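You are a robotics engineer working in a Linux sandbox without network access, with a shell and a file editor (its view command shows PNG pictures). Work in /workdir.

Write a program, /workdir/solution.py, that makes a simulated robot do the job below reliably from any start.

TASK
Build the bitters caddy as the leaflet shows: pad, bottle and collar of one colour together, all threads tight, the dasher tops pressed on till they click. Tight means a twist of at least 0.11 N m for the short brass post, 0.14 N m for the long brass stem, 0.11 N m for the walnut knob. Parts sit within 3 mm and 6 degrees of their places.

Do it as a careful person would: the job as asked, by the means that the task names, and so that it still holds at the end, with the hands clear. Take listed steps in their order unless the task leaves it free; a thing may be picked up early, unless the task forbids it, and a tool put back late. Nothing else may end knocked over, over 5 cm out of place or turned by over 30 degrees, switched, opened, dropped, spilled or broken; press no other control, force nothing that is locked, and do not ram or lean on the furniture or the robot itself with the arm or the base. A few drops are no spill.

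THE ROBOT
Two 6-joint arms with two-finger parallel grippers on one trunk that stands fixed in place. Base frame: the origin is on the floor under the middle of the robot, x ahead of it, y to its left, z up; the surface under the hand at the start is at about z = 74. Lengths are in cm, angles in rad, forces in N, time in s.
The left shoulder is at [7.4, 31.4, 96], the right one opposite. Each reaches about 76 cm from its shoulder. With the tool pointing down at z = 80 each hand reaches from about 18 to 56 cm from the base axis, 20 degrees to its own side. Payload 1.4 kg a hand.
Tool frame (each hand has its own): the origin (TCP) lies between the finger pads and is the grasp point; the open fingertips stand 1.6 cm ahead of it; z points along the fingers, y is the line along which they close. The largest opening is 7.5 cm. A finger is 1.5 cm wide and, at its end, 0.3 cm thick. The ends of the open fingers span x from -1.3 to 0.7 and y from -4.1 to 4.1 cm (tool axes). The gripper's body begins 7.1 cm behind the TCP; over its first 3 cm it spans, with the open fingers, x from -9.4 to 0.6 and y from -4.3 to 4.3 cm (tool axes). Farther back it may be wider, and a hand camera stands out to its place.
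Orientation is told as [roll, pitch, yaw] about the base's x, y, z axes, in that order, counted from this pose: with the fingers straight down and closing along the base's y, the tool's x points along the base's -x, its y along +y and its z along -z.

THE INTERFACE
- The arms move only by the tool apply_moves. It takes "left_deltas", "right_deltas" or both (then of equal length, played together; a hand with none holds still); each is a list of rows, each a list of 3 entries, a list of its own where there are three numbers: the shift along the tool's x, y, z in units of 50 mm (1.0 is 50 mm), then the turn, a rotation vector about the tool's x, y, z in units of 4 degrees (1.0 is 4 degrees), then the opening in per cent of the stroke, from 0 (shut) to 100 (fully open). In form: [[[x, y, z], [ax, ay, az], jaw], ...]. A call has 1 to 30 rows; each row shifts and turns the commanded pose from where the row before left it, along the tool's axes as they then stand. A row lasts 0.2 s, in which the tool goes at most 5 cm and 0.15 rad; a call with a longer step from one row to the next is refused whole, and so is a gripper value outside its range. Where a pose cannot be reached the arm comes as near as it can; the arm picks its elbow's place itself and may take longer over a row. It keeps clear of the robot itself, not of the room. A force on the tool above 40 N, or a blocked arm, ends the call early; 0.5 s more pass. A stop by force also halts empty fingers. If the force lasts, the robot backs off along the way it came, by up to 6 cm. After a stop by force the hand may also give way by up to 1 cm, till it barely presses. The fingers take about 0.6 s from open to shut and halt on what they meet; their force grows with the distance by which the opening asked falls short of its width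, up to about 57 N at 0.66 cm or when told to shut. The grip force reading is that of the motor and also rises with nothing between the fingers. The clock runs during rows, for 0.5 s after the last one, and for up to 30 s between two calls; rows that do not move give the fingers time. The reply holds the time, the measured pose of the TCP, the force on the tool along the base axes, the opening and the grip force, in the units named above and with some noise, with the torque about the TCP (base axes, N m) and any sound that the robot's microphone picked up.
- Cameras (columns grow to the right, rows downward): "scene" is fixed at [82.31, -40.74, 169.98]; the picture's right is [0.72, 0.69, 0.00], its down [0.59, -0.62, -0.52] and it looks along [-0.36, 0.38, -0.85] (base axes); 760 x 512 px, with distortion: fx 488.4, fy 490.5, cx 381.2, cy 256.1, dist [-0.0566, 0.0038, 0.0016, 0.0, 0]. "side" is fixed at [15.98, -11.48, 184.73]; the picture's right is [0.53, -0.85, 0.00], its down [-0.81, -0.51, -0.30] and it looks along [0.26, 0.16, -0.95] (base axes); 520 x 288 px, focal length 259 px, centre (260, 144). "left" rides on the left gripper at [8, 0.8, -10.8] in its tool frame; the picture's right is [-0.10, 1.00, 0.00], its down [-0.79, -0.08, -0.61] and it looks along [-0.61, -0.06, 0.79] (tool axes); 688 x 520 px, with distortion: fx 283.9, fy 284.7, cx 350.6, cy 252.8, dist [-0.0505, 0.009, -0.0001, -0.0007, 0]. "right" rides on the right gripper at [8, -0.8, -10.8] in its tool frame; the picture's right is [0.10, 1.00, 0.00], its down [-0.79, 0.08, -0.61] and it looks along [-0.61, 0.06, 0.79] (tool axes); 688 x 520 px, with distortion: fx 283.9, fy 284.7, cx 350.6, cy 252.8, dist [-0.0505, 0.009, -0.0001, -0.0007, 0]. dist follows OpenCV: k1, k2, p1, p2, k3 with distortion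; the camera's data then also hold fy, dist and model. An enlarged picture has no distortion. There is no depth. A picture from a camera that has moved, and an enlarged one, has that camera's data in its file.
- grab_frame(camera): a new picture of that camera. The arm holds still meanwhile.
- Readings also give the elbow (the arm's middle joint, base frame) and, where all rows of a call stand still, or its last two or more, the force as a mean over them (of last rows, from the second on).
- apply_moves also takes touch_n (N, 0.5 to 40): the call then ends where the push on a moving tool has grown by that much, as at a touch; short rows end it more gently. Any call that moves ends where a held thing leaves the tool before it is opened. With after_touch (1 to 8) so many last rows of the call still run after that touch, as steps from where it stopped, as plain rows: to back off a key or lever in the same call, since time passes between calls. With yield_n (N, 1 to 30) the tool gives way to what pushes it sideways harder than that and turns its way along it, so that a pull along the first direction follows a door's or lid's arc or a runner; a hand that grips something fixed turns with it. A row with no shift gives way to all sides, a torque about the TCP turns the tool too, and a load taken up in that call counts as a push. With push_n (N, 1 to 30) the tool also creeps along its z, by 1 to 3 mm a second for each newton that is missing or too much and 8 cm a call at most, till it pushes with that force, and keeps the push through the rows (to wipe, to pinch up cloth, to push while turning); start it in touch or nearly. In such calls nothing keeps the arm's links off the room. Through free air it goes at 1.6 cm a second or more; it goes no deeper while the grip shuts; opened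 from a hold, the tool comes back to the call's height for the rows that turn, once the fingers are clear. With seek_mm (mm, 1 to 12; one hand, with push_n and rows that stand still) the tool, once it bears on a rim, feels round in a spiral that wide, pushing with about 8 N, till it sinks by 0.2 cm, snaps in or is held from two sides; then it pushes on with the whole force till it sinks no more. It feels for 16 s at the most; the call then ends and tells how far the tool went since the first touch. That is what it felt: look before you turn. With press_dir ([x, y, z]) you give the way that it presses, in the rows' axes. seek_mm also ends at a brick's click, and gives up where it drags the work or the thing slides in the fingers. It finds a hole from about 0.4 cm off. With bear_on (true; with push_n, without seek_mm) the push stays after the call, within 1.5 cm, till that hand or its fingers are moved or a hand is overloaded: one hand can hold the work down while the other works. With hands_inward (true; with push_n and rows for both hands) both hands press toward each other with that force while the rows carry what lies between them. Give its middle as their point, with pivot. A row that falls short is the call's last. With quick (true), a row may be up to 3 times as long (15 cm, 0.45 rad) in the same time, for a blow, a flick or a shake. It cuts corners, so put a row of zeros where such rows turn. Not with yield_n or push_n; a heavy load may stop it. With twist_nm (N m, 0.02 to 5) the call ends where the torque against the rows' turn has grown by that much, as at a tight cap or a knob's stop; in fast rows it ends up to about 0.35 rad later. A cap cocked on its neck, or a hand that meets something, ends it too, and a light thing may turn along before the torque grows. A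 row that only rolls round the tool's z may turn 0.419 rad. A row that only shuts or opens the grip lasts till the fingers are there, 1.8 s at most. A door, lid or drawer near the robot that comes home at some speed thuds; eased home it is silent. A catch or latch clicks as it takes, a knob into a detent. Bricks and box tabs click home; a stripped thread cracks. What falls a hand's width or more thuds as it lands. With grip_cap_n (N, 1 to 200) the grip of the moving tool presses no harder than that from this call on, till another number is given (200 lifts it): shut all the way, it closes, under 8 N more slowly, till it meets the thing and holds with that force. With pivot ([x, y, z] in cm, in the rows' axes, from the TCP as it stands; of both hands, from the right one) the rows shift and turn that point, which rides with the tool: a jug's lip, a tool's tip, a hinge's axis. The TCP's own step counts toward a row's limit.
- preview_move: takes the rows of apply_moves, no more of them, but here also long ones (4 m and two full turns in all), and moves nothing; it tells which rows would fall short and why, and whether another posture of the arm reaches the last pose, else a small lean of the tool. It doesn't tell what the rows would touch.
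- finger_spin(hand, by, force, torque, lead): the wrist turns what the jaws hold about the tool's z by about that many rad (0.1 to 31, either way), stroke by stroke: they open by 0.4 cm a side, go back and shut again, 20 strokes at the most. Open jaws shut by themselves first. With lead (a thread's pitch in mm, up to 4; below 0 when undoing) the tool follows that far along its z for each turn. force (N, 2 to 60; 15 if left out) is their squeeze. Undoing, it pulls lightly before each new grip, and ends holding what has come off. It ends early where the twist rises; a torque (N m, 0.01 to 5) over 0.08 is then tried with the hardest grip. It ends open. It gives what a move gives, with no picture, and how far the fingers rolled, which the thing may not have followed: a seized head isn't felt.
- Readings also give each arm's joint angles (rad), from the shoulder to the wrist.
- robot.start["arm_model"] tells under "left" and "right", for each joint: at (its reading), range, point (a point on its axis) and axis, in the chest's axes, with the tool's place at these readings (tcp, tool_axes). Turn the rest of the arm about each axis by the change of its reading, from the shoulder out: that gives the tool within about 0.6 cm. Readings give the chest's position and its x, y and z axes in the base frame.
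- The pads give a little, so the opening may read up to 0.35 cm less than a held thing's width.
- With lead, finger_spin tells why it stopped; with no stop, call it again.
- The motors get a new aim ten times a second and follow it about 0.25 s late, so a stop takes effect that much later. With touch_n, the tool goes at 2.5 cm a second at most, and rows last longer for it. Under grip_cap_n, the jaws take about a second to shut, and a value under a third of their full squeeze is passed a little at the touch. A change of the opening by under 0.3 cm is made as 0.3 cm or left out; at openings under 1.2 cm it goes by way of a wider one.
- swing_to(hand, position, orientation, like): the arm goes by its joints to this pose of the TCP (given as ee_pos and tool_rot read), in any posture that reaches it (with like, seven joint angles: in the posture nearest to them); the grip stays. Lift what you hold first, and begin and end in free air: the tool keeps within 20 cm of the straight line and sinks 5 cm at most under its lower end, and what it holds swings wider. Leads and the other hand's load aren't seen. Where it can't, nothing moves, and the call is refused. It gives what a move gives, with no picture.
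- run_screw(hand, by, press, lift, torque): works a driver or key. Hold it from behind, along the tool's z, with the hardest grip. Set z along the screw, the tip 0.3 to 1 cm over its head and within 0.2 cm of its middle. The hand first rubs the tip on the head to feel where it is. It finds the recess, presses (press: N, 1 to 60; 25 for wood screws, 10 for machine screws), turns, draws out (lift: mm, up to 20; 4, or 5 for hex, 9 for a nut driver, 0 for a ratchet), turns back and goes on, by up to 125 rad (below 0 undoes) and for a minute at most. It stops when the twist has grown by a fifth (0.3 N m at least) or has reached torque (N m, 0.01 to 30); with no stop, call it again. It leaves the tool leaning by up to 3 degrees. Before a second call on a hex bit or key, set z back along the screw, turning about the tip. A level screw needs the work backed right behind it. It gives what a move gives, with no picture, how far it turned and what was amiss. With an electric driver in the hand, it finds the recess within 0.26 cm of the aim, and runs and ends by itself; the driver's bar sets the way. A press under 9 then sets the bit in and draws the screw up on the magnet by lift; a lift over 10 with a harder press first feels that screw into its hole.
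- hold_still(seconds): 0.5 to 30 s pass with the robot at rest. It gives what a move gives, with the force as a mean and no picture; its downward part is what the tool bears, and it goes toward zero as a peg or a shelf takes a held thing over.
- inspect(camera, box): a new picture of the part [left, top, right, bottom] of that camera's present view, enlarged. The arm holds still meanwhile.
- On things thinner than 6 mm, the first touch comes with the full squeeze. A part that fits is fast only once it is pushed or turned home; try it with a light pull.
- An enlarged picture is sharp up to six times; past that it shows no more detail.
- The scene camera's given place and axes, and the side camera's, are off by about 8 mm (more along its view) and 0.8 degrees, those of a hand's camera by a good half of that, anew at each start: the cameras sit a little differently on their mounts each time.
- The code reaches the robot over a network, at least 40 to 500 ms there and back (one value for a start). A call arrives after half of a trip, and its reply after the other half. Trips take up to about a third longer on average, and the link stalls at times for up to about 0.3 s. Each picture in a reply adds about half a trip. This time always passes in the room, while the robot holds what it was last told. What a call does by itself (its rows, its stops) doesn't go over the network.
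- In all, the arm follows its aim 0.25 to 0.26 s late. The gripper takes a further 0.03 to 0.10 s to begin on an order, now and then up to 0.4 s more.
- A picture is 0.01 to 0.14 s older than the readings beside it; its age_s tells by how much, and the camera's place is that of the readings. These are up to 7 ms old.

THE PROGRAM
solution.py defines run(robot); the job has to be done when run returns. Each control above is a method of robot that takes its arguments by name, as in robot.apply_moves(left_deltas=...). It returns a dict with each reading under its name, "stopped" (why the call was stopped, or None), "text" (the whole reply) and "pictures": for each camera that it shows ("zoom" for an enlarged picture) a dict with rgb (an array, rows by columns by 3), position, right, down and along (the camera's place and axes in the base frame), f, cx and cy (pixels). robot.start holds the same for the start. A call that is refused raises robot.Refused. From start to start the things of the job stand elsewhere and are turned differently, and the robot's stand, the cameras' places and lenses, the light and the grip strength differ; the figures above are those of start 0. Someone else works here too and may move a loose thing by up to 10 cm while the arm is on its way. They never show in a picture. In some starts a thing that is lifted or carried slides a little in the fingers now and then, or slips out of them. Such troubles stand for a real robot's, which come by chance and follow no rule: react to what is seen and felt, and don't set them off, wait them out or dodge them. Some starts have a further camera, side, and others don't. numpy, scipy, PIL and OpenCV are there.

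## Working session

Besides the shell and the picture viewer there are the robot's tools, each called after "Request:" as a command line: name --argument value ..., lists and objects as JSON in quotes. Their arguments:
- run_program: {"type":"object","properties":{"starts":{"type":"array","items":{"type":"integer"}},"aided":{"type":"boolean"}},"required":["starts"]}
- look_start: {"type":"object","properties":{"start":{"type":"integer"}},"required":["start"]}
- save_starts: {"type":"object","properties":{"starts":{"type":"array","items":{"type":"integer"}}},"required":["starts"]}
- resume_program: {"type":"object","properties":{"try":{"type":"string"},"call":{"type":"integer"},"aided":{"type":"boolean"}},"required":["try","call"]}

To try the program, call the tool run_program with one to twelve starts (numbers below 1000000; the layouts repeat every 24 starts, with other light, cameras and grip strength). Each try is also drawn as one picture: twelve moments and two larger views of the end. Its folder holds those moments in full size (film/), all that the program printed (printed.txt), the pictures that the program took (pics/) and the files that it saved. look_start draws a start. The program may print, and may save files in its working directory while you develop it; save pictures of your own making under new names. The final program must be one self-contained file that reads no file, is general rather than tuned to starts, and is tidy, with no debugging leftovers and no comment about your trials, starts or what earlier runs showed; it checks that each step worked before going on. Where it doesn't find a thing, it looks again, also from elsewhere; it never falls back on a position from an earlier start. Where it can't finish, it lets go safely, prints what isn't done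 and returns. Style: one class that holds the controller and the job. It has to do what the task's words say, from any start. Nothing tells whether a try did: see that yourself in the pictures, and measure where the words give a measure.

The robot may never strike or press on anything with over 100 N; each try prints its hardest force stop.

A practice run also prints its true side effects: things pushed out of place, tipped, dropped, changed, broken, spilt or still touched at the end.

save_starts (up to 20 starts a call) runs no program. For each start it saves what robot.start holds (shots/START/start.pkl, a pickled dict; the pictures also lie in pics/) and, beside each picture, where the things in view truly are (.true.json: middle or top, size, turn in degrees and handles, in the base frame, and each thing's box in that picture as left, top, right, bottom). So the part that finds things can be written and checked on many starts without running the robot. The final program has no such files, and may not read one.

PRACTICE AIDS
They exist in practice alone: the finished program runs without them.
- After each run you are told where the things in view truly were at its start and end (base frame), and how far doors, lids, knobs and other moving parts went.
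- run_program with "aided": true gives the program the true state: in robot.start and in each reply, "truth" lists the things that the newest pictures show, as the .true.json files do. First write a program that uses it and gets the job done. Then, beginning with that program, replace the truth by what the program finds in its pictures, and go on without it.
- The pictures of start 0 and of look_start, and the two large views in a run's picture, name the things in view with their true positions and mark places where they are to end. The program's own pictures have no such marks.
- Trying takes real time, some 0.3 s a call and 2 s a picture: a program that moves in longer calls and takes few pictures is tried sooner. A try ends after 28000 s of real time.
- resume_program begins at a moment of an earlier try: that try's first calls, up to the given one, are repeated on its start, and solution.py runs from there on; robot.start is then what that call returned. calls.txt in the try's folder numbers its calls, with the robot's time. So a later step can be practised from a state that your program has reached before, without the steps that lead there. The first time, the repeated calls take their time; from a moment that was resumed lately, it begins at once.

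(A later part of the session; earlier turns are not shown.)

```bash
cd /workdir; cat src/60_handling.py
```

```text
    # ---- Handling ----

    def sight(self, shot, part, span, doubt, least):
        """Corrects the pose of a part that isn't held, and tells whether the picture shows it."""
        seen, sure = self.compare(shot, part, part.pose, span, doubt)
        if sure > least:
            part.pose = seen
        return sure > least

    def sight_loose(self, shot, part, span):
        if not self.sight(shot, part, span, [1, 1, 0.3, 0.01, 0.01, 0.1], 0.45 if part.colour in POCKETS else 0.6):
            self.lose(part)
            raise RuntimeError(f"the {part.name} isn't where it was")

    def sight_held(self, shot):
        """Corrects how the part sits in the fingers, in which it may have slid or swung."""
        def area(frame):  # a pose that is seen end on has few edges to speak against it, and counts for less
            return np.sqrt(np.linalg.det(np.cov(project(shot, moved(frame, part.shape.cloud)).T)))

        arm, part, tool = shot.arm, shot.arm.held, shot.hand.pose
        doubt = [0.3, 0.04, 0.2, 0.006, 0.06, 0.06 if part.kind == "plate" else 0.006]
        best, expected, covers = 0.37, tool @ arm.grasp, [shot.hand, *self.known(part)]
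        for swing, span in [(0, 0.6)] + [(swing, 1.5) for swing in (0, 0.15, -0.15, 0.3, -0.3, 0.5, -0.5)]:
            if best < 0.85:
                start = tool @ pose(PAD, swing * Y) @ inv(tool @ pose(PAD)) @ expected
                seen, share = surest(self.locate(shot, part.shape, start, span, doubt, covers, tool @ pose(PAD),
                                                 tool[:3, [0, 2]].T))
                sure = share / KINDS[part.kind].clear * min(1, area(seen) / area(expected) + 0.05) ** 2
                swung, rise = norm(difference(expected, seen)[3:]), moved(seen - expected, [part.shape.middle])[0, 2]
                sure -= 0.4 * swung + 0.1 * max(rise, 0)  # a swing needs plain proof, the more so against gravity
                if sure > best + 0.03:
                    best, arm.grasp = sure, inv(tool) @ seen
        self._s = best

    def best_hold(self, arm, part, opening, leans):
        """The hand's best pose in the part's frame, with one of these leans against the part's axis."""
        headings = QUARTERS if part.kind == "plate" else HEADINGS
        offsets = [0, -0.8, -1.6] if lies(part.pose) and part.colour == "brass" else [0]
        headings, leans, offsets = grid(headings, leans, offsets).T
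        points = np.outer(KINDS[part.kind].hold + offsets, Z) + 0.15 * part.pose[2, :3] * lies(part.pose)
        tools = part.pose @ aimed(points, headings, leans, PAD)
        kept = tools[:, 2, 2] < -0.55
        tools, things = tools[kept], self.obstacles(arm, part)
        floor = moved(part.pose, part.shape.cloud)[:, 2].min() - 0.35
        costs = sum(self.rate(arm, pose(rise * Z) @ tools, opening, things, floor)[1] for rise in (0, 4))
        costs += (2 * np.arccos(-tools[:, 2, 2].clip(-1)) + 2 * abs(tools[:, 2, 1]) - 0.5 * offsets[kept]
                  + 0.2 * norm(difference(self.tool(arm), tools)[:, 3:], axis=1))
        costs += 1.5 * sum((tools[:, :3, 1] @ closing) ** power for closing in part.missed for power in (2, 8))
        part.hemmed = not np.isfinite(costs).any()
        return inv(part.pose) @ tools[self.cheapest(costs, f"the hand can't get at the {part.name}")]

    def take_hold(self, arm, part, leans):
        """Closes the fingers on a part, after a look at it and its neighbours from just above."""
        kind = KINDS[part.kind]
        low = lies(part.pose) or kind.hold < 1.2  # wider fingers could straddle a tray's rim there
        opening = round(kind.width + (1 if low else 1.6), 1)
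        self.grip(arm, opening)
        for attempt in range(5):
            hold = self.best_hold(arm, part, opening, leans)
            cloud = moved(part.pose, part.shape.cloud)
            rise = max(4, cloud[:, 2].max() + 2.5 - moved(part.pose @ hold, [PAD])[0, 2])
            hover = pose(rise * Z) @ part.pose @ hold
            way = difference(self.tool(arm), hover)
            if attempt and norm(way[:3]) < 1.5 and norm(way[3:]) < 0.2:
                break
            self.go(arm, hover)
            self.settle(arm, 0.4)
            shot = self.look(arm, cloud, 4)
            self.sight_loose(shot, part, 3)
            for other in self.known(part):
                shown = in_view(shot, moved(other.pose, other.shape.cloud), [shot.hand, part]).mean()
                if shown > 0.5 and not other.on and norm(other.pose[:3, 3] - cloud.mean(0)) < 18:
                    self.sight(shot, other, 2.5, [1, 1, 0.3, 0.01, 0.01, 0.05], 0.75)
        self.line(arm, hover)
        self.settle(arm, 0.15)
        self.sight_loose(self.look(arm, moved(part.pose, part.shape.cloud), 2.2), part, 0.7)
        self.line(arm, pose((rise - 1.5) * Z) @ part.pose @ hold)
        self.line(arm, part.pose @ hold, 0.2)
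        self.settle(arm, 0.15)
        propped = difference(part.pose @ hold, self.tool(arm))[2] > 0.35 and len(part.missed) < 3
        if not propped:
            self.grip(arm, 0, kind.squeeze)
        if propped or abs(arm.width - kind.width + 0.1) > 0.3:
            part.missed.append(self.tool(arm)[:3, 1])
            raise RuntimeError(f"the fingers {'rest on something beside' if propped else 'missed'} the {part.name}")
        arm.held, arm.grasp = part, inv(self.tool(arm)) @ part.pose
        arm.grasp = pose(-Y * moved(arm.grasp, [moved(hold, [PAD])[0] * Z])[0, 1]) @ arm.grasp

    def pick(self, arm, part, leans):
        self.take_hold(arm, part, leans)
        part.on, part.missed = False, []
        self.line(arm, pose(4.5 * Z) @ kinematics(arm.true, arm.goal)[0], 0.2)

    def let_go(self, arm):
        part = arm.held
        arm.goal = arm.joints
        self.follow(arm, [arm.goal] * 8, -Z, shake=(2, 0))
        part.pose = self.tool(arm) @ arm.grasp
        self.grip(arm, arm.width + 1.2)
        arm.held = None
        below = [one for one in self.known() if one.on] if part.on else [part]
        top = max(moved(one.pose, one.shape.cloud)[:, 2].max() for one in below)
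        self.line(arm, pose(np.clip(top + 1.5 - self.tool(arm)[2, 3], 4, 8) * Z) @ self.tool(arm), 0.25)

    def free_place(self, arm, on_side):
        """A pose for the held part on the arm's side of the table's front, and the tool's pose to put it there."""
        part = arm.held
        closing, ahead = arm.grasp[1:3, :3]
        roll = np.arctan2(-closing[0], closing[1])
        arm.grasp = arm.grasp @ spin(Z, roll + np.pi * (ahead[:2] @ [np.cos(roll), np.sin(roll)] < 0))
        rest, slant = resting(part.shape, SIDEWAYS * on_side), np.arccos(-ahead[2])
        places = grid([25, 28, 31], np.multiply(arm.side, [15, 19, 24, 29, 34]), [TABLE], HEADINGS)
        places = pose(places[:, :3], np.outer(places[:, 3], Z))
        things, opening = [RIMS, *self.obstacles(arm)], round(arm.width + 1.2, 1)
        next_holds = [rest @ aimed(KINDS[part.kind].hold * Z, np.pi, ASKEW, PAD)] * on_side
        for lean in (STEEPEST, 0.35, 0):  # a hand that can't lean enough leaves the part tipped, and it rocks to rest
            hold = resting(part.shape, np.clip(SIDEWAYS * on_side, slant - lean, slant + lean)) @ inv(arm.grasp)
            costs = sum(self.rate(arm, pose(rise * Z) @ places @ one, opening, things, TABLE - 0.5)[1]
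                        for rise in (0, 4) for one in [hold, *next_holds])
            if np.isfinite(costs).any():
                break
        costs += (3 - self.clearance(part.shape, places @ rest, things, 0)) ** 2
        place = places[self.cheapest(costs, f"there is no room to put the {part.name} down")]
        return place @ rest, place @ hold

    def set_down(self, arm, on_side):
        """Puts the held part down upright, or lying handy to be stood up. It may swing in the fingers on the way."""
        part = arm.held
        for attempt in range(4):
            planned = arm.grasp
            self.sight_held(self.look(arm, moved(self.tool(arm) @ arm.grasp, part.shape.cloud), 1))
            if attempt and norm(difference(planned, arm.grasp)[3:]) < 0.04:
                break
            rest, tool = self.free_place(arm, on_side)
            self.go(arm, pose(3 * Z) @ tool)
            self.settle(arm)
        self.line(arm, tool, 0.15)
        self.follow(arm, [arm.goal] * 12, -3 * Z, shake=(2, 1))
        self.tell("  set down", inv(rest) @ self.tool(arm) @ arm.grasp, self.reply[arm.name + "_moment"])
        self.let_go(arm)
        part.pose = rest

    def make_room(self, part):
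        """Sets aside the loose part nearest to one that the hand can't get at."""
        part.hemmed = False
        others = [other for other in self.known(part) if not other.on and other.kind != "plate"]
        gaps = [self.clearance(part.shape, part.pose[None], [other], 0)[0] for other in others]
        if min(gaps, default=3) < 3:
            self.set_down(self.fetch(others[np.argmin(gaps)]), False)

    def fetch(self, part):
        """Lifts a part, standing it up first if it lies, and tells which hand has it."""
        if part.hemmed:
            self.make_room(part)
        self.find(part)
        arm = self.left if part.pose[1, 3] > WORK[1] else self.right
        self.park(self.other(arm))
        if lies(part.pose):
            self.pick(arm, part, np.outer([1, -1], np.arange(4, 9) * np.pi / 12).ravel())
            self.set_down(arm, True)
            self.pick(arm, part, [ASKEW])
            self.set_down(arm, False)
        # Only at about this lean do the fingers pass between the bottles with the plate.
        self.pick(arm, part, [0.33, 0.39] if part.kind == "plate" else np.arange(10) * 0.09)
        return arm

    # ---- Fitting ----

    def easiest_turn(self, arm, target):
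        """The turn about the target's axis at which the hand best brings its part there."""
        part = arm.held
        turns = spin(Z, QUARTERS if part.kind == "plate" else HEADINGS)
        things, opening = self.obstacles(arm), round(arm.width + 1.2, 1)
        stages = [np.eye(4), pose((KINDS[part.kind].hovers + 1.5) * Z)] + [spin(Z, -0.9)] * (part.kind in THREADS)
        costs = sum(self.rate(arm, target @ stage @ turns @ inv(arm.grasp), opening, things, TABLE)[1]
                    for stage in stages)
        return turns[self.cheapest(costs, f"there is no room to fit the {part.name}")]

    def sight_seat(self, arm, seat, grasp_too):
        """Corrects the pose of the held part's host, and maybe the grasp, and tells whether the host is in sight."""
        part, host = arm.held, arm.held.host
        shown = np.vstack([moved(self.tool(arm) @ arm.grasp, part.shape.cloud), moved(host.pose @ seat, [-2 * Z])])
        shot = self.look(arm, shown, 3)
        if grasp_too:
            self.sight_held(shot)
        part.pose = shot.hand.pose @ arm.grasp
        if not self.sight_caddy(shot):
            return False
        play = {"bottle": [0.08, 0.08, 0.01, 0.003, 0.003, 0.001], "plate": [0.05, 0.05, 0.03, 0.002, 0.002, 0.04]}
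        if host.kind in play and self.sight(shot, host, 0.2, play[host.kind], 0.6):
            host.place = inv(self.base.pose) @ host.pose
        return True

    def line_up(self, arm):
        """Holds the part above its seat, by pictures of both. Gives the seat, turned as suits the hand."""
        part, kind, planned = arm.held, KINDS[arm.held.kind], None
        for attempt in range(5):
            if planned is None or norm(difference(planned, arm.grasp)[3:]) > 0.1:
                seat, planned = part.seat @ self.easiest_turn(arm, part.host.pose @ part.seat), arm.grasp
            hover = part.host.pose @ seat @ pose(kind.hovers * Z) @ inv(arm.grasp)
            way = difference(self.tool(arm), hover)
            if attempt and norm(way[:3]) < 0.8 and norm(way[3:]) < 0.06:
                return seat
            self.go(arm, pose(1.5 * Z) @ hover)
            self.line(arm, hover, 0.2)
            self.settle(arm)
            if not self.sight_seat(arm, seat, True):
                self.find_caddy(arm)
        raise RuntimeError(f"the {part.name} doesn't come to rest over its seat")

    def mate(self, arm):
        """Slips the held part onto its host, wiggling it where it bears on a rim."""
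        part, kind = arm.held, KINDS[arm.held.kind]
        seat = self.line_up(arm)
        # The hand creeps outward as it presses, so it aims a hair short, and by another amount after a setback.
        short = 0.07 * ((part.kind not in THREADS) + (0, 1, -1)[self.setbacks % 3])
        aside = pose(-short * spin(Z, self.bearing(arm, part.host.pose[:3, 3]))[:3, 0])

        def above(height):
            return aside @ part.host.pose @ seat @ pose(height * Z) @ inv(arm.grasp)

        def height():
            return (inv(part.host.pose @ seat) @ self.tool(arm) @ arm.grasp)[2, 3]

        if part.kind == "plate":
            self.line(arm, above(6.5), 0.1)
            self.settle(arm, 0.1)
        self.line(arm, above(kind.meets + 0.45), 0.1)
        self.settle(arm)
        self.sight_seat(arm, seat, False)
        self.line(arm, above(kind.meets + 0.35), 0.1)
        self.settle(arm, 0.07)
        self.probe(arm, seat, "near")
        self.line(arm, above(kind.meets - 0.3), 0.05)
        angles, sinks = np.arange(14) * np.pi / 6, kind.meets - kind.rests > 0.3
        for sideways in (0, 0.8, 1.6, 2.4, 3.2) if sinks else (1.2, 0):
            pushes = np.c_[sideways * np.cos(angles), sideways * np.sin(angles), [-2.5] * 14]
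            self.follow(arm, [arm.goal] * 14, pushes, shake=(2, 1.5))
            self.probe(arm, seat, f"wiggle{sideways}")
            if sinks and height() < kind.meets - 0.25:
                self.line(arm, above(kind.rests), 0.1, force=-1.5 * Z, shake=(1.5, 1.5))
                self.follow(arm, [arm.goal] * 10, -3 * Z, shake=(2, 0.5))
                break
        self.probe(arm, seat, "down")
        if height() > kind.rests + 0.25:
            raise RuntimeError(f"the {part.name} doesn't go on")
        if part.kind in THREADS:
            self.twist(arm, (self.tool(arm) @ arm.grasp)[:3, 3], 0.9)
            self.probe(arm, seat, "turned")
            arm.goal, before = arm.joints, height()
            self.follow(arm, [arm.goal] * 12, 4 * Z, shake=(2.5, 1))
            self.probe(arm, seat, "pulled")
            if height() > before + 0.45:
                raise RuntimeError(f"the {part.name} hasn't caught its thread")

    def twist(self, arm, axis, angle):
        """Turns the tool clockwise about an upright axis, along the thread, and tells the torque at the end."""
        start = kinematics(arm.true, arm.goal)[0]
        angles = np.linspace(0, -angle, 13)
        tools = pose(axis + np.outer(angles, Z) * PITCH / (2 * np.pi)) @ spin(Z, angles) @ pose(-axis) @ start
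        self.follow(arm, self.eased(arm, self.reach(arm, tools)[0], 1), -1.5 * Z * (angle > 0))
        return self.reply[arm.name + "_moment"][2]

    def tighten(self, arm, part):
        """Turns a part home with an upright hand, stroke by stroke, till it resists with more than the twist asked."""
        kind, (tight, squeeze) = KINDS[part.kind], THREADS[part.kind]

        def start(rise):
            point = moved(self.base.pose @ part.place, [(kind.hold + rise) * Z])[0]
            return point, aimed(point, self.bearing(arm, point) + 1.7, 0, PAD)

        self.grip(arm, kind.width + 1.2)
        self.go(arm, start(5)[1])
        self.settle(arm)
        if not self.sight_caddy(self.look(arm, moved(part.pose, part.shape.cloud), 5)):
            self.find_caddy(arm)
            raise RuntimeError("the caddy has moved")
        free = []
        for stroke in range(int(kind.rests / 0.06) + 7):
            point, tool = start(max(0, kind.rests - 0.06 * stroke))
            self.line(arm, tool, 0.3)
            self.settle(arm)
            if stroke:  # the first stroke, with open fingers, tells the wrist's own friction
                self.grip(arm, 0, squeeze)
                if abs(arm.width - kind.width + 0.1) > 0.3:
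                    self.lose(part)
                    raise RuntimeError(f"the {part.name} isn't on its thread")
            turned = hard = 0  # one plainly hard reading will do, or two that are hard enough
            while hard < 2 and (hard or turned < 3):
                step = 0.2 if hard else min(0.525, 3.15 - turned)
                twist, turned = self.twist(arm, point, step), turned + step
                self.tell("  stroke", stroke, turned, twist)
                excess = twist - np.median(free) - tight if stroke else 0
                hard = hard + 1 + (excess > 0.15) if excess > 0.04 else 0
                free += [] if hard else [twist]
            self.follow(arm, [arm.goal] * 2)
            self.grip(arm, kind.width + 1.2)
            if hard:
                part.pose = self.base.pose @ part.place
                self.line(arm, pose(5 * Z) @ self.tool(arm), 0.3)
                return
            self.twist(arm, point, -turned)
        raise RuntimeError(f"the {part.name} doesn't get tight")

    def press(self, arm):
        """Presses the held dasher top down, ever harder, till it clicks."""
        force = 3
        while not arm.held.on and force < 36:
            self.follow(arm, [arm.goal] * 8, np.outer(np.linspace(force, force + 8, 6)[[0, 1, 2, 3, 4, 5, 5, 5]], -Z))
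            force += 8
        self.tell("  press", force, arm.held.on, self.reply[arm.name + "_contact_force"])
        self.follow(arm, [arm.goal] * 6, np.outer(np.linspace(force, 0, 6), -Z))
        if not arm.held.on:
            raise RuntimeError("the dasher top doesn't click")
```

```bash
cd /workdir; cat src/70_job.py
```

```text
    # ---- The job ----

    def confirm(self, arm, part):
        """Checks in a picture that a part sits in its place, looking from other sides if it doesn't seem so."""
        seen = False
        for turn in (None, 0, 0.9, -0.9):
            cloud = moved(self.base.pose @ part.place, part.shape.cloud)
            if turn is None or self.view(arm, cloud.mean(0), 28, turn, 0.3, TABLE + 15):
                shot = self.look(arm, cloud, 4.5)
                if self.sight_caddy(shot) and self.sight(shot, part, 0.8, [0.3, 0.3, 0.15, 0.03, 0.03, 0.03], 0.45):
                    seen, offset = True, inv(self.base.pose @ part.place) @ part.pose
                    self.tell("  confirm", offset)
                    shift = moved(offset, [part.shape.middle])[0] - part.shape.middle
                    if norm(shift[:2]) < 0.3 and shift[2] < 0.3 and offset[2, 2] > np.cos(0.09):
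                        part.place = part.place @ spin(Z, np.arctan2(offset[1, 0], offset[0, 0]))
                        return
        if part.kind not in THREADS:
            part.on = False
            if not seen:
                self.lose(part)
        raise RuntimeError(f"the {part.name} isn't in its place")

    def install(self, part):
        """Takes one part through its step of the leaflet, from whatever state it is in."""
        self.unload(part)
        arm = next((arm for arm in self.arms if arm.held), None)
        if not part.on:
            arm = arm or self.fetch(part)
            self.mate(arm)
            if part.kind == "dasher":
                self.press(arm)
            part.on = True
        arm = arm or min(self.arms, key=lambda arm: norm(self.tool(arm)[:2, 3] - WORK))
        if arm.held:
            self.let_go(arm)
        if part.kind in THREADS:
            self.tighten(arm, part)
        if part.kind != "dasher":  # its click has told that it is home
            self.confirm(arm, part)
        part.pose, part.done = self.base.pose @ part.place, True

    def regain(self):
        """After a setback: sees what the hands still hold, and takes them clear."""
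        for arm in self.arms:
            part = arm.held
            if part and arm.width < KINDS[part.kind].width - 0.6:
                part.pose, arm.held = self.tool(arm) @ arm.grasp, None
                self.lose(part)
            elif part and part.on:
                self.let_go(arm)
                continue
            if not arm.held and arm.opening == 0:
                self.grip(arm, arm.width + 1.2)
            if self.tool(arm)[2, 3] < TABLE + 21:
                arm.goal = arm.joints
                self.line(arm, pose(5 * Z) @ self.tool(arm), 0.2)

    def persist(self, action, *arguments):
        """Tries an action over and over, now and then from scratch, with empty hands."""
        for attempt in range(10):
            self.setbacks = attempt
            try:
                if attempt:
                    self.regain()
                if attempt in (4, 7):
                    self.stand_back()
                return action(*arguments)
            except (RuntimeError, ValueError, cv2.error, self.robot.Refused) as setback:
                print("Setback:", setback)
                self.tell("SETBACK", str(setback))
        raise RuntimeError("too many setbacks")

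    def unload(self, kept=None):
        """Puts down whatever a hand holds, but for one part."""
        for arm in self.arms:
            if arm.held and arm.held is not kept:
                self.set_down(arm, bool(arm.grasp[2, 2] > -0.5))

    def stand_back(self):
        self.unload()
        for arm in self.arms:
            self.park(arm)

    def build(self):
        try:
            self.persist(self.prepare)
            self.persist(self.survey)
            for part in self.parts[1:]:
                self.persist(self.install, part)
        except RuntimeError as trouble:
            print("Giving up:", trouble)
        try:
            self.persist(self.regain)
            self.persist(self.stand_back)
        except RuntimeError as trouble:
            print("The hands aren't clear:", trouble)
        missing = [part.name for part in self.parts if not part.done]
        print("Not done: " + ", ".join(missing) if missing else "The caddy is built.")


def run(robot):
    CaddyBuilder(robot).build()
```

```bash
cd /workdir; cat src/10_geometry.py src/20_models.py
```

```text
"""Builds the bitters caddy with two soft arms, guided by their hand cameras.

Lengths are in cm, angles in rad, and a pose is a 4 x 4 matrix. Every part is a solid model whose
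edges are fitted to the pictures. The same models tell what hides what, and what would touch what.
"""
import itertools
from functools import lru_cache
from types import SimpleNamespace as Record

import cv2
import numpy as np
from numpy.linalg import inv, norm
from scipy.optimize import least_squares
from scipy.spatial import ConvexHull
from scipy.spatial.transform import Rotation

X, Y, Z = np.eye(3)
LEVEL = np.array([X, Y])
QUARTERS, HEADINGS = np.arange(4) * np.pi / 2, np.arange(24) * np.pi / 12
NUDGES = np.array([0, 0.07, -0.07, 0.16, -0.16])
FINGERS_DOWN = np.diag([-1.0, 1.0, -1.0, 1.0])


def pose(at=(0, 0, 0), turn=(0, 0, 0)):
    """The pose, or poses, with this origin and rotation vector."""
    at, turn = np.broadcast_arrays(np.array(at, float), np.array(turn, float))
    result = np.tile(np.eye(4), at.shape[:-1] + (1, 1))
    result[..., :3, 3] = at
    result[..., :3, :3] = Rotation.from_rotvec(turn.reshape(-1, 3).copy()).as_matrix().reshape(at.shape + (3,))
    return result


def spin(axis, angles):
    return pose(turn=np.multiply.outer(angles, axis))


def moved(frame, points):
    return np.asarray(points, float) @ frame[..., :3, :3].swapaxes(-1, -2) + frame[..., None, :3, 3]


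def difference(start, end):
    """Shift and rotation vector, along the outer axes, that lead from one pose to another."""
    turn = end[..., :3, :3] @ start[..., :3, :3].swapaxes(-1, -2)
    shift = end[..., :3, 3] - start[..., :3, 3]
    return np.concatenate([shift, Rotation.from_matrix(turn.reshape(-1, 3, 3)).as_rotvec().reshape(shift.shape)], -1)


def stepped(start, steps):
    """The poses that these differences lead to."""
    return pose(start[:3, 3] + steps[..., :3], steps[..., 3:]) @ pose(-start[:3, 3]) @ start


def grid(*axes):
    return np.array(list(itertools.product(*axes)), float)


def lathe(*profile, at=(0, 0), sides=48):
    """Corners of a convex round piece, from its (radius, height) pairs."""
    angles = np.arange(sides) * 2 * np.pi / sides
    return np.array([(at[0] + r * np.cos(a), at[1] + r * np.sin(a), z) for r, z in profile for a in angles])


def along_edges(starts, ends, count):
    """Evenly spread points on a set of edges, and the edges' directions there."""
    lengths = norm(ends - starts, axis=1)
    total = np.cumsum(lengths)
    marks = (np.arange(count) + 0.5) * total[-1] / count
    which = np.searchsorted(total, marks)
    ways = (ends - starts)[which] / lengths[which, None]
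    return ends[which] - ways * (total[which] - marks)[:, None], ways


def solid(pieces, holes=()):
    """A model made of convex pieces less convex holes, each given by its corners."""
    planes, edges = [], []
    for number, corners in enumerate([*pieces, *holes]):
        hull = ConvexHull(corners)
        planes.append(np.unique(hull.equations.round(6), axis=0))
        face, corner = np.nonzero(hull.neighbors > np.arange(len(hull.neighbors))[:, None])
        found = np.stack([corners[hull.simplices[face, corner - 1]], corners[hull.simplices[face, corner - 2]],
                          hull.equations[face, :3], hull.equations[hull.neighbors[face, corner], :3]], 1)
        flatness = (found[:, 2] * found[:, 3]).sum(1)
        edges.append(found[flatness < (0.99999 if number < len(pieces) else 0.8)])
    skin = np.vstack(edges[:len(pieces)])
    cloud = np.vstack([along_edges(skin[:, 0], skin[:, 1], 233)[0], *(p[::1 + len(p) // 24] for p in pieces)])
    middle = (cloud.min(0) + cloud.max(0)) / 2
    return Record(pieces=planes[:len(pieces)], holes=planes[len(pieces):], edges=np.vstack(edges), cloud=cloud,
                  middle=middle, radius=norm(cloud - middle, axis=1).max(), height=cloud[:, 2].max())


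def resting(shape, tilt):
    """The pose of a shape that rests on the ground with its middle over the origin and its top tilted toward x."""
    frame = spin(Y, tilt) @ pose(-shape.middle)
    return pose(-Z * moved(frame, shape.cloud)[:, 2].min()) @ frame


def lies(frame):
    return frame[2, 2] < 0.6


def hidden(shape, points, eye):
    """Which points the shape hides from the eye, all in the shape's own frame."""
    def inside(planes, margin):
        depth = points @ planes[:, :3].T + planes[:, 3] + margin
        rate = (eye - points) @ planes[:, :3].T + 1e-12
        return (np.where(rate < 0, -depth / rate, 0).max(1).clip(0), np.where(rate > 0, -depth / rate, 1).min(1))

    gaps = [inside(planes, -0.02) for planes in shape.holes]
    result = np.zeros(len(points), bool)
    for planes in shape.pieces:
        enter, leave = inside(planes, 0.015)
        blocked = enter < leave
        for begin, end in gaps:
            blocked &= (begin > enter) | (end < leave)
        result |= blocked
    return result


def outside(shape, points):
    """About how far the points lie outside the shape, leaving its holes out of account."""
    return np.min([(points @ planes[:, :3].T + planes[:, 3]).max(-1) for planes in shape.pieces], 0)


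def project(shot, points):
    local = (points - shot.pose[:3, 3]) @ shot.pose[:3, :3]
    return local[..., :2] / local[..., 2:].clip(0.1) * shot.focus + shot.centre


def in_view(shot, points, covers):
    """Which points lie within the picture with nothing before them."""
    pixels = project(shot, points)
    seen = ((pixels > 4) & (pixels < np.array(shot.image.shape[1::-1]) - 5)).all(1)
    for cover in covers:
        local = moved(inv(cover.pose), np.vstack([points, shot.pose[:3, 3]]))
        rays = (local[:-1] - local[-1]) / norm(local[:-1] - local[-1], axis=1, keepdims=True)
        near = seen & (norm(np.cross(rays, cover.shape.middle - local[-1]), axis=1) < cover.shape.radius)
        if near.any():
            seen[near] = ~hidden(cover.shape, local[:-1][near], local[-1])
    return seen


def peaks(scores, places, apart):
    """The indices of the highest scores whose places lie apart, best first."""
    left = np.ones(len(scores), bool)
    while left.any():
        best = np.where(left, scores, -np.inf).argmax()
        left &= norm(places - places[best], axis=1) > apart
        yield best


def surest(findings):
    """The best of some pairs of a pose and how well a picture bears it out."""
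    return max(findings, key=lambda finding: finding[1])


def sample(image, pixels):
    pixels = np.asarray(pixels, np.float32).reshape(len(pixels), -1, 2)
    return cv2.remap(image, pixels, None, cv2.INTER_LINEAR, borderMode=cv2.BORDER_CONSTANT)


def kinematics(chain, joints):
    """The tool's pose and Jacobian for one or many sets of joint angles."""
    angles = (np.asarray(joints) - chain.rest)[..., None, None]
    links = np.eye(4) + np.sin(angles) * chain.twists + (1 - np.cos(angles)) * (chain.twists @ chain.twists)
    frames = list(itertools.accumulate(np.moveaxis(links, -3, 0), np.matmul, initial=chain.foot))
    tool = frames[-1] @ chain.tool
    lines = np.stack(frames[1:], -3)[..., :3, :] @ chain.lines
    sweep = np.cross(lines[..., 0], tool[..., None, :3, 3] - lines[..., 1])
    return tool, np.concatenate([sweep, lines[..., 0]], -1).swapaxes(-1, -2)


def joints_for(chain, tools, joints, limits=(-9, 9)):
    """Joint angles for one or many tool poses, found from a guess, and whether they get there."""
    scale = np.array([1, 1, 1, 15, 15, 15])
    for _ in range(25):
        now, jacobian = kinematics(chain, joints)
        miss, jacobian = difference(now, tools) * scale, jacobian * scale[:, None]
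        if abs(miss).max() < 1e-4:
            break
        step = np.linalg.solve(jacobian.swapaxes(-1, -2) @ jacobian + 0.3 * np.eye(6),
                               jacobian.swapaxes(-1, -2) @ miss[..., None])[..., 0]
        joints = np.clip(joints + step / np.maximum(1, abs(step).max(-1, keepdims=True) / 0.4), *limits)
    return joints, norm(miss, axis=-1) < 0.02


def aimed(point, heading, lean, spot):
    """Tool poses that bring a spot of the tool to a point, leaning outward along a heading."""
    return pose(point) @ spin(Z, heading) @ spin(-Y, lean) @ FINGERS_DOWN @ pose(-np.asarray(spot))


TABLE, TRAY = 74.0, 74.5
WORK = np.array([31.0, 1.0])  # where the base is built on
LOOKOUTS = [(30, -22), (44, -22), (58, -22), (58, -42), (44, -42), (30, -40),
            (30, 28), (44, 28), (57, 28), (57, 49), (44, 49), (30, 47)]
POCKETS = {"blue": (-4.1, 4.1), "green": (4.1, 4.1), "red": (4.1, -4.1), "orange": (-4.1, -4.1)}
HUES = {"blue": (220, 25, 0.4), "green": (135, 35, 0.27), "red": (347, 17, 0.43), "orange": (24, 12, 0.6),
        "brass": (45, 15, 0.35)}
SHAPES = {
    "base": solid([grid([-7.5, 7.5], [-7.5, 7.5], [0.25, 2]), lathe((0.4, 2), (0.4, 2.62), (0.3, 2.8))],
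                  [lathe((1.89, 1.22), (2.07, 2), at=at) for at in POCKETS.values()]),
    "plate": solid([grid([-7, 7], [-7, 7], [0, 0.4]), lathe((1.18, 0.4), (1.18, 1.8))],
                   [lathe((0.44, 0), (0.44, 1.8))] + [lathe((2.13, 0), (2.13, 0.4), at=at) for at in POCKETS.values()]),
    "post": solid([lathe((0.94, 0), (0.94, 3.6)), lathe((0.4, 3.6), (0.4, 6.02), (0.3, 6.2))]),
    "stem": solid([lathe((0.95, 0), (0.95, 7)), lathe((0.4, 7), (0.4, 7.62), (0.3, 7.8))]),
    "knob": solid([lathe((1.6, 0), *((0.9 + 0.7 * np.cos(a), 1.9 + 0.7 * np.sin(a))
                                     for a in np.linspace(0, np.pi / 2, 7)))]),
    "bottle": solid([lathe((1.99, 0), (1.99, 6.8), (1.3, 8.4)), lathe((0.9, 8.4), (0.9, 10.8))],
                    [lathe((0.54, 8.5), (0.54, 10.8))]),
    "collar": solid([lathe((1.64, 0), (1.64, 1.1))], [lathe((1.06, 0), (1.06, 1.1))]),
    "dasher": solid([lathe((1.25, 0), (1.25, 1.18)), lathe((1.25, 1.18), (1.25, 1.49), (0.4, 1.9)),
                     lathe((0.4, 1.9), (0.25, 3))]),
}
# For each kind of part: the height on its axis where it is held, its width there, and the squeeze in N; how far above
# its seat it is lined up, meets its host, and rests once slipped on; and the share of its edges that pictures show.
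KINDS = {kind: Record(**dict(zip(("hold", "width", "squeeze", "hovers", "meets", "rests", "clear"), values)))
         for kind, values in {"plate": (1.25, 2.36, 60, 8, 2.6, 0, 0.85),
                              "bottle": (9.6, 1.8, 50, 2.8, 0.78, 0, 0.55),
                              "stem": (5.6, 1.9, 45, 3, 0.8, 0.37, 0.8),
                              "collar": (0.8, 3.28, 25, 4.8, 2.6, 0, 0.75),
                              "knob": (1.1, 3.2, 30, 4.2, 0.8, 0.75, 0.95),
                              "post": (2.6, 1.87, 35, 3, 0.8, 0.37, 0.75),
                              "dasher": (0.95, 2.5, 200, 3.6, 1.18, 0.3, 0.7)}.items()}
# For each thread: the twist in N m that counts as tight, and a squeeze at which the fingers slip soon after it.
THREADS = {"post": (0.11, 200), "stem": (0.14, 200), "knob": (0.11, 30)}
# For each kind of part that can topple: the tilts at which it comes to rest.
SIDEWAYS = np.pi / 2
FALLEN = {"bottle": [SIDEWAYS], "stem": [SIDEWAYS], "knob": [SIDEWAYS], "post": [SIDEWAYS], "dasher": [SIDEWAYS, 2.16]}
AT_REST, PROPPED = [1, 1, 0.3, 0.008, 0.008, 0.1], [1, 1, 0.6, 0.08, 0.08, 0.1]  # doubts about a loose part's pose
STEEPEST, ASKEW = 0.7, -0.84  # the hand's greatest lean over the table, and its lean against a part to be stood up
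PITCH = 0.125
TRUNK = Record(pose=np.eye(4), shape=solid([grid([-15, 16], [-45, 45], [82, 87.5])] + [
    lathe((5.5, 87), (5.5, 106), at=(7.4, y), sides=12) for y in (31.4, -31.4)]))  # a shelf and two shoulders
RIMS = Record(pose=np.eye(4), shape=solid([grid([37, 70], [-70, 70], [TABLE, TABLE + 1.5])]))  # where trays may be
WALL = solid([grid([-20, 80], [13, 30], [TABLE, 130])])  # the room is only known to be free this far beyond the parts
PAD = np.array([0.05, 0, 1.1])  # the spot between the fingertips that holds things


@lru_cache(maxsize=None)
def hand_shape(width, tips_only=False):
    """The gripper in its tool frame, at this opening."""
    def level(z, thick):
        return grid([0.65, max(-0.465 - 0.92 * (1.6 - z), -7.5)], [width / 2, width / 2 + thick], [z])

    def pair(*levels):
        return [np.vstack(levels) * [1, side, 1] for side in (1, -1)]

    if tips_only:
        return solid(pair(level(1.6, 0.27), level(0.2, 0.522)))
    fingers = pair(level(1.6, 0.27), level(-1.1, 0.755)) + pair(level(-1.1, 0.755), level(-4, 2), level(-7.1, 2.5))
    body = np.vstack([grid([0.65], [-4.3, 4.3], [-7.1, -26]), grid([-9.7], [-4.3, 4.3], [-5.3, -26])])
    camera = np.vstack([grid([6.5, 10], [-2.5, 2.5], [-9.2, -13.5]), grid([0], [-1.5, 1.5], [-13, -16])])
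    shape = solid([*fingers, body, camera])
    shape.without_camera = Record(pieces=shape.pieces[:-1], holes=[], middle=shape.middle, radius=shape.radius)
    return shape


JOINTS = [0, 1, 3, 4, 5, 6]
PLAY = np.array([5, 12, 12, 9, 4, 7]) * 1e-3          # how far friction lets each joint lag behind its aim
SHAKE = np.array([3, 13, -10, 5, 7, 7]) * 1e-3        # a to and fro of the aims that just overcomes that friction
STIFFNESS = np.array([80, 80, 80, 25, 10, 10]) * 100  # N cm per rad
STROKE = 7.5
```

```bash
cd /workdir; cat src/30_arm.py src/50_setup.py
```

```text
class CaddyBuilder:
    """The arms' controller, their sight, and the job."""

    def __init__(self, robot):
        self.robot, self.reply = robot, robot.start
        self.left, self.right = self.arms = self.new_arm("left", 1), self.new_arm("right", -1)
        self.parts = []
        self.stands = 0  # how often the base has been moved
        self.leftmost = 43  # the greatest y at which a part has been seen or looked for
        self.base = self.new_part("base", None, None, (0, 0, 0))
        self.base.on = self.base.done = True
        self.setbacks, self.chance = 0, np.random.default_rng(0)  # setbacks in a step give other ways a chance
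        self.new_part("post", "brass", self.base, (0, 0, 2))
        bottles = [self.new_part("bottle", colour, self.base, (*at, 1.22)) for colour, at in POCKETS.items()]
        plate = self.new_part("plate", None, self.base, (0, 0, 5.6))
        stem = self.new_part("stem", "brass", plate, (0, 0, 1.8))
        for bottle in bottles:
            self.new_part("collar", bottle.colour, bottle, (0, 0, 8.2))
        for bottle in bottles:
            self.new_part("dasher", None, bottle, (0, 0, 9.6))
        self.new_part("knob", None, stem, (0, 0, 7))

    def new_part(self, kind, colour, host, seat):
        """Adds a part, in the leaflet's order. Its pose is None while it isn't known where it is."""
        place = (host.place if host else np.eye(4)) @ pose(seat)
        self.parts.append(Record(kind=kind, colour=colour, name=f"{colour or ''} {kind}".strip(), shape=SHAPES[kind],
                                 host=host, seat=pose(seat), place=place, pose=None, last_seen=WORK, missed=[],
                                 hemmed=False, on=False, done=False))
        return self.parts[-1]

    # ---- Arms ----

    def new_arm(self, name, side):
        start = self.robot.start
        model = {key: np.array(value, float) for key, value in start["arm_model"][name].items()}
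        axes = model["axis"][JOINTS] / norm(model["axis"][JOINTS], axis=1, keepdims=True)
        points = model["point"][JOINTS]
        twists = np.zeros((6, 4, 4))
        twists[:, :3, :3] = np.cross(np.eye(3), axes[:, None])
        twists[:, :3, 3] = np.cross(points, axes)
        read = Record(rest=model["at"][JOINTS], twists=twists, foot=pose(start["chest position"]),
                      lines=np.stack([np.c_[axes, np.zeros(6)], np.c_[points, np.ones(6)]], -1),
                      tool=pose(model["tcp"], Rotation.from_matrix(model["tool_axes"].T).as_rotvec()))
        limits = model["range"][JOINTS].T + [[0.08], [-0.08]]
        limits[0, 2] = 0.6  # the elbow stays bent
        picture = start["pictures"][name]
        arm = Record(name=name, side=side, read=read, true=read, limits=limits, lens=dict(picture, rgb=None),
                     size=picture["rgb"].shape[1::-1], shoulder=points[0] + start["chest position"],
                     command=self.read_pose(name), joints=read.rest, goal=read.rest, play=np.zeros(6),
                     bias=np.zeros(6), opening=STROKE, width=STROKE, held=None, adrift=False, views=[])
        arm.mount = arm.read_mount = arm.finger_mount = inv(arm.command) @ self.camera_pose(picture)
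        return arm

    def read_pose(self, name):
        turn = Rotation.from_euler("xyz", self.reply[name + "_tool_rot"]).as_rotvec()
        return pose(self.reply[name + "_ee_pos"], turn) @ FINGERS_DOWN

    def note(self, reply):
        self.reply = reply
        for arm in self.arms:
            guess = np.array(reply[arm.name + "_joint angles"])[JOINTS]
            arm.joints = joints_for(arm.read, self.read_pose(arm.name), guess)[0]
            arm.width = reply[arm.name + "_grip_width"]

    @staticmethod
    def tool(arm):
        """Where the tool truly is, as far as the calibration tells."""
        return kinematics(arm.true, arm.joints)[0]

    def reach(self, arm, tools, guess=None):
        if guess is None:
            way = tools[..., :2, 3] - arm.shoulder[:2]
            guess = np.tile([0, 0.5, 1.5, 0.9, np.pi / 2, 0], way.shape[:-1] + (1,))
            guess[..., 0] = np.arctan2(way[..., 1], way[..., 0]) * arm.read.lines[0, 2, 0]
        return joints_for(arm.true, tools, guess, arm.limits)

    def send(self, arm, aims):
        """Leads the commanded pose through these joint angles, one row each."""
        tools = [arm.command]
        for tool in kinematics(arm.read, np.array(aims))[0]:
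            step = difference(tools[-1], tool)
            steps = np.linspace(0, step, 2 + int(max(norm(step[:3]) / 4.9, norm(step[3:]) / 0.145)))[1:]
            tools.extend(stepped(tools[-1], steps))
        del tools[0]
        for first in range(0, len(tools), 30):
            ends = tools[first:first + 30]
            steps = difference(np.eye(4), inv([arm.command, *ends[:-1]]) @ np.array(ends))
            rows = [[list(step[:3] / 5), list(step[3:] / np.radians(4)), 100 * arm.opening / STROKE]
                    for step in steps.round(7)]
            arm.command = ends[-1]
            self.play(arm, rows)

    def play(self, arm, rows, **options):
        self.note(self.robot.apply_moves(**{arm.name + "_deltas": rows}, **options))
        heard = self.reply["text"].partition("heard:")[2].partition("\n")[0]
        if arm.held and arm.held.kind == "dasher" and ("snap" in heard or "click" in heard):
            arm.held.on = True
        if self.reply["stopped"] or "out of reach" in self.reply["text"] and not options:
            arm.command, arm.goal, arm.adrift = self.read_pose(arm.name), arm.joints, True
            raise RuntimeError(self.reply["stopped"] or "the arm can't go that way")

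    def follow(self, arm, path, force=(0, 0, 0), shake=None):
        """Moves along joint angles, aiming ahead by the friction's lag and by the force wanted (one, or one a row).

        With a shake, given for the first and last row, the aims go to and fro so that no joint sticks.
        """
        pushes = np.broadcast_to(force, (len(path), 3))[:, None] @ kinematics(arm.true, np.array(path))[1][:, :3]
        aims = []
        for number, (goal, push) in enumerate(zip(path, pushes[:, 0] / STIFFNESS)):
            arm.play = np.clip(arm.play + 6 * (goal - arm.goal), -PLAY, PLAY) * (shake is None)
            swing = 0 if shake is None else np.interp(number + 1, [0, len(path)], shake) * (-1) ** number
            arm.goal = goal
            aims.append(goal + arm.play + swing * SHAKE + arm.bias + push)
        self.send(arm, aims)

    @staticmethod
    def eased(arm, corners, speed):
        """Rows of joint angles through the corners, with a soft start and end."""
        dense = np.vstack([np.linspace(a, b, 9)[:-1] for a, b in zip(corners, corners[1:])] + [corners[-1]])
        tools = kinematics(arm.read, dense)[0]
        steps = difference(tools[:-1], tools[1:])
        efforts = np.max([norm(steps[:, :3], axis=1) / 4.2, norm(steps[:, 3:], axis=1) / 0.125,
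                          abs(np.diff(dense, axis=0)).max(1) / 0.16], 0)
        marks = np.r_[0, np.cumsum(efforts + 1e-9)]
        count = int(1.5 * marks[-1] / speed) + 2
        times = np.arange(1, count + 1) / count
        return np.array([np.interp((3 - 2 * times) * times ** 2 * marks[-1], marks, joint) for joint in dense.T]).T

    def line(self, arm, tool, speed=0.4, **options):
        """Moves the tool straight to a pose."""
        start = kinematics(arm.true, arm.goal)[0]
        tools = stepped(start, np.linspace(0, difference(start, tool), 7))
        corners = self.reach(arm, tools, np.tile(arm.goal, (7, 1)))[0]
        self.follow(arm, self.eased(arm, corners, speed), **options)

    def settle(self, arm, tolerance=0.25):
        """Lets the arm come to rest on its goal in free air, and learns how far it sags there."""
        misses = []
        for number in range(8):
            self.follow(arm, [arm.goal] * 14, shake=(3.2, 0))
            arm.bias = arm.bias + (arm.goal - arm.joints) / (1.4 + 0.6 * number)
            misses.append(norm(difference(self.tool(arm), kinematics(arm.true, arm.goal)[0])[:3] * [1, 1, 0.7]))
            if misses[-1] < tolerance * 1.12 ** number:
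                break
            if number > 1 and min(misses[-3:]) > 0.6:
                arm.goal, arm.bias, arm.adrift = arm.joints, np.zeros(6), True
                raise RuntimeError("something is in the hand's way")
        self.misses = misses

    def anchor(self, arm):
        """Sets the commanded pose anew, in free air, since grips and stops shift it by an unknown amount."""
        arm.command, arm.goal, arm.bias, arm.adrift = self.read_pose(arm.name), arm.joints, np.zeros(6), False
        at, turn, joints = (self.reply[arm.name + key] for key in ("_ee_pos", "_tool_rot", "_joint angles"))
        self.note(self.robot.swing_to(hand=arm.name, position=at, orientation=turn, like=joints))

    def grip(self, arm, opening, force=200):
        arm.adrift |= arm.opening == 0
        arm.opening = min(opening, STROKE)
        self.play(arm, [[[0, 0, 0], [0, 0, 0], 100 * arm.opening / STROKE]] * 2, grip_cap_n=force)

    def clearance(self, shape, frames, things, floor=TRAY):
        """For each of the shape's poses, about its distance from the things and the floor."""
        clouds = moved(frames, shape.cloud)
        least = np.minimum(clouds[..., 2].min(1) - floor, 3)
        for thing in things:
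            near = norm(clouds - moved(thing.pose, [thing.shape.middle]), axis=2).min(1) < thing.shape.radius + 6
            if near.any():
                from_thing = outside(thing.shape, moved(inv(thing.pose), clouds[near]))
                from_shape = outside(shape, moved(inv(frames[near]) @ thing.pose, thing.shape.cloud))
                least[near] = np.min([least[near], from_thing.min(1), from_shape.min(1)], 0)
        return least

    def other(self, arm):
        return self.right if arm is self.left else self.left

    def obstacles(self, arm, *ignored):
        """All that stands about, with the other hand and its load."""
        other = self.other(arm)
        if other.held:
            other.held.pose = self.tool(other) @ other.grasp
        hand = Record(shape=hand_shape(round(other.width * 2) / 2), pose=self.tool(other))
        self.leftmost = max([self.leftmost] + [part.pose[1, 3] for part in self.known()])
        return [hand, TRUNK, Record(shape=WALL, pose=pose(self.leftmost * Y)), *self.known(arm.held, *ignored)]

    def rate(self, arm, tools, opening, things, floor=TRAY):
        """Joint angles for each tool pose, and a cost: high for strain or little room, infinite where it can't be."""
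        joints, reached = self.reach(arm, tools)
        costs = np.full(len(tools), np.inf)
        if reached.any():
            room = self.clearance(hand_shape(opening), tools[reached], things, floor)
            spare = np.minimum(joints - arm.limits[0], arm.limits[1] - joints)
            strain = (8 * (abs(joints[:, 2] - 1.7) - 0.65).clip(0) ** 2 + 3 * (abs(joints[:, 3]) - 1.2).clip(0) ** 2
                      + 0.5 * (joints[:, 4] - np.pi / 2) ** 2 + 0.1 * joints[:, 5] ** 2
                      + 30 * ((0.15 - spare).clip(0) ** 2).sum(1))
            costs[reached] = strain[reached] + 4 * (0.7 - room).clip(0) ** 2 + np.where(room < 0, np.inf, 0)
        return joints, costs + 0.15 * np.clip(self.setbacks - 1, 0, 4) * self.chance.random(len(tools))

    @staticmethod
    def cheapest(costs, trouble):
        if not np.isfinite(costs).any():
            raise RuntimeError(trouble)
        return costs.argmin()

    def travel(self, arm, goal):
        """Goes to these joint angles by the lowest arch that keeps hand and load clear."""
        if arm.adrift:
            self.anchor(arm)
        things = self.obstacles(arm)
        ways = []
        for rise, fall in sorted(grid(*[[0, 0.1, 0.22, 0.4]] * 2).tolist(), key=sum):
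            raised = np.clip([arm.goal, goal] + np.outer([rise, fall], [0, -1, 0, 1, 0, 0]), *arm.limits)
            path = self.eased(arm, [arm.goal, *raised, goal], 1)
            tools = kinematics(arm.true, np.vstack([arm.goal, self.eased(arm, [arm.goal, *raised, goal], 0.6)]))[0]
            room = self.clearance(hand_shape(round(arm.width * 2) / 2), tools, things)
            if arm.held:
                room = np.minimum(room, self.clearance(arm.held.shape, tools @ arm.grasp, things))
            wanted = np.minimum(2, np.min([room[end] + 0.3 * norm(tools[:, :3, 3] - tools[end, :3, 3], axis=1)
                                           for end in (0, -1)], 0) - 0.1)
            ways.append(((room - wanted).min(), path))
            if ways[-1][0] >= 0:
                break
        if max(way[0] for way in ways) < -0.3: self.tell("  TIGHT WAY", max(way[0] for way in ways))
        self.follow(arm, max(ways, key=lambda way: way[0])[1])

    def go(self, arm, tool):
        for guess in (None, arm.goal):
            joints, reached = self.reach(arm, tool, guess)
            if reached:
                return self.travel(arm, joints)
        raise RuntimeError("the hand can't get there")

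    def park(self, arm):
        joints = self.reach(arm, aimed([24, 42 * arm.side, 99], 0.6 * arm.side, 0, Z))[0]
        if abs(joints - arm.goal).max() > 0.15:
            self.travel(arm, joints)

    # ---- Getting ready ----

    def find_base(self, arm):
        self.park(self.other(arm))
        if not arm.views:
            for at, opening in (((30, 17), 4), ((30, 17), 6), ((24, 25), 3), ((35, 8), 5)):
                self.go(arm, aimed([at[0], at[1] * arm.side, 93], -0.5 * arm.side, 0, Z))
                self.grip(arm, opening)
                if self.sight_fingers(arm):
                    break
        self.grip(arm, STROKE)
        near = [] if self.base.pose is None else [self.base.pose[:2, 3]]
        for at in [*near, (47, 6), (36, 0), (52, 18), (52, -8), (38, 15), (38, -15), (60, 5)]:
            if any(self.sight_base(arm, np.r_[at, TABLE + 2], 36, turn, 0.15, 20, TABLE + 14) for turn in (0, 0.5)):
                return
        raise RuntimeError("the base isn't to be found")

    def study_base(self, arm, views):
        """Calibrates an arm on the base from these (distance, turn, lean) views."""
        self.park(self.other(arm))
        if not arm.views or arm.views[-1][2] < self.stands:
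            self.find_base(arm)
        for distance, turn, lean in views:
            self.sight_base(arm, self.base.pose[:3, 3] + 2 * Z, distance, turn, lean, 3 if len(arm.views) > 1 else 6)

    def slide_base(self, arm):
        """Pinches the wall between two pockets and slides the base to where both hands can work upright."""
        yaw = np.arctan2(self.base.pose[1, 0], self.base.pose[0, 0])
        target = pose([*WORK, TABLE], Z * (yaw - yaw % (np.pi / 2) + np.pi / 4))
        walls, headings, leans = grid(QUARTERS, [0, np.pi], np.arange(8) * 0.1).T
        holds = spin(Z, walls) @ aimed([-4.1, 0, 1.3], headings, leans, [0.35, 0, 1.6])
        things = self.obstacles(arm, self.base)
        joints, costs = self.rate(arm, pose(3 * Z) @ self.base.pose @ holds, STROKE, things)
        costs += self.rate(arm, target @ holds, STROKE, things)[1] + 1.5 * leans
        best = self.cheapest(costs, "the hand can't get at the base")
        self.travel(arm, joints[best])
        self.settle(arm)
        if not self.sight_caddy(self.look(arm, moved(self.base.pose, self.base.shape.cloud), 1), 1.5):
            return
        self.line(arm, self.base.pose @ holds[best])
        self.grip(arm, 0)
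        end = target @ holds[best]
        for _ in range(3):
            way = difference(self.tool(arm), end)[:3]
            if not 3.5 < arm.width < 4.8 or norm(way) < 1:
                break
            self.line(arm, end, 0.2, force=8 * way / norm(way))
            arm.goal = arm.joints
        self.follow(arm, [arm.goal] * 3)
        if arm.width > 3.5:
            self.base.pose = self.tool(arm) @ inv(holds[best])
        self.stands += 1
        self.grip(arm, STROKE)
        self.line(arm, pose(3 * Z) @ self.tool(arm))

    def prepare(self):
        """Finds the base, brings it near, and calibrates both arms on it."""
        self.find_base(self.left)
        for _ in range(4):
            if norm(self.base.pose[:2, 3] - WORK) < 2.5:
                break
            arm = self.left if self.base.pose[1, 3] > 0 else self.right
            self.study_base(arm, [(28, 0.6, 0.3), (28, -0.6, 0.5)] if len(arm.views) < 3 else [])
            self.slide_base(arm)
            self.find_base(arm)
        views = [(25, 0, 0), (27, 1.3, 0), (27, -1.3, 0), (24, 0, 0.65), (24, 0.7, 0.35), (24, -0.7, 0.35)]
        for arm in self.arms:
            self.study_base(arm, views)
```

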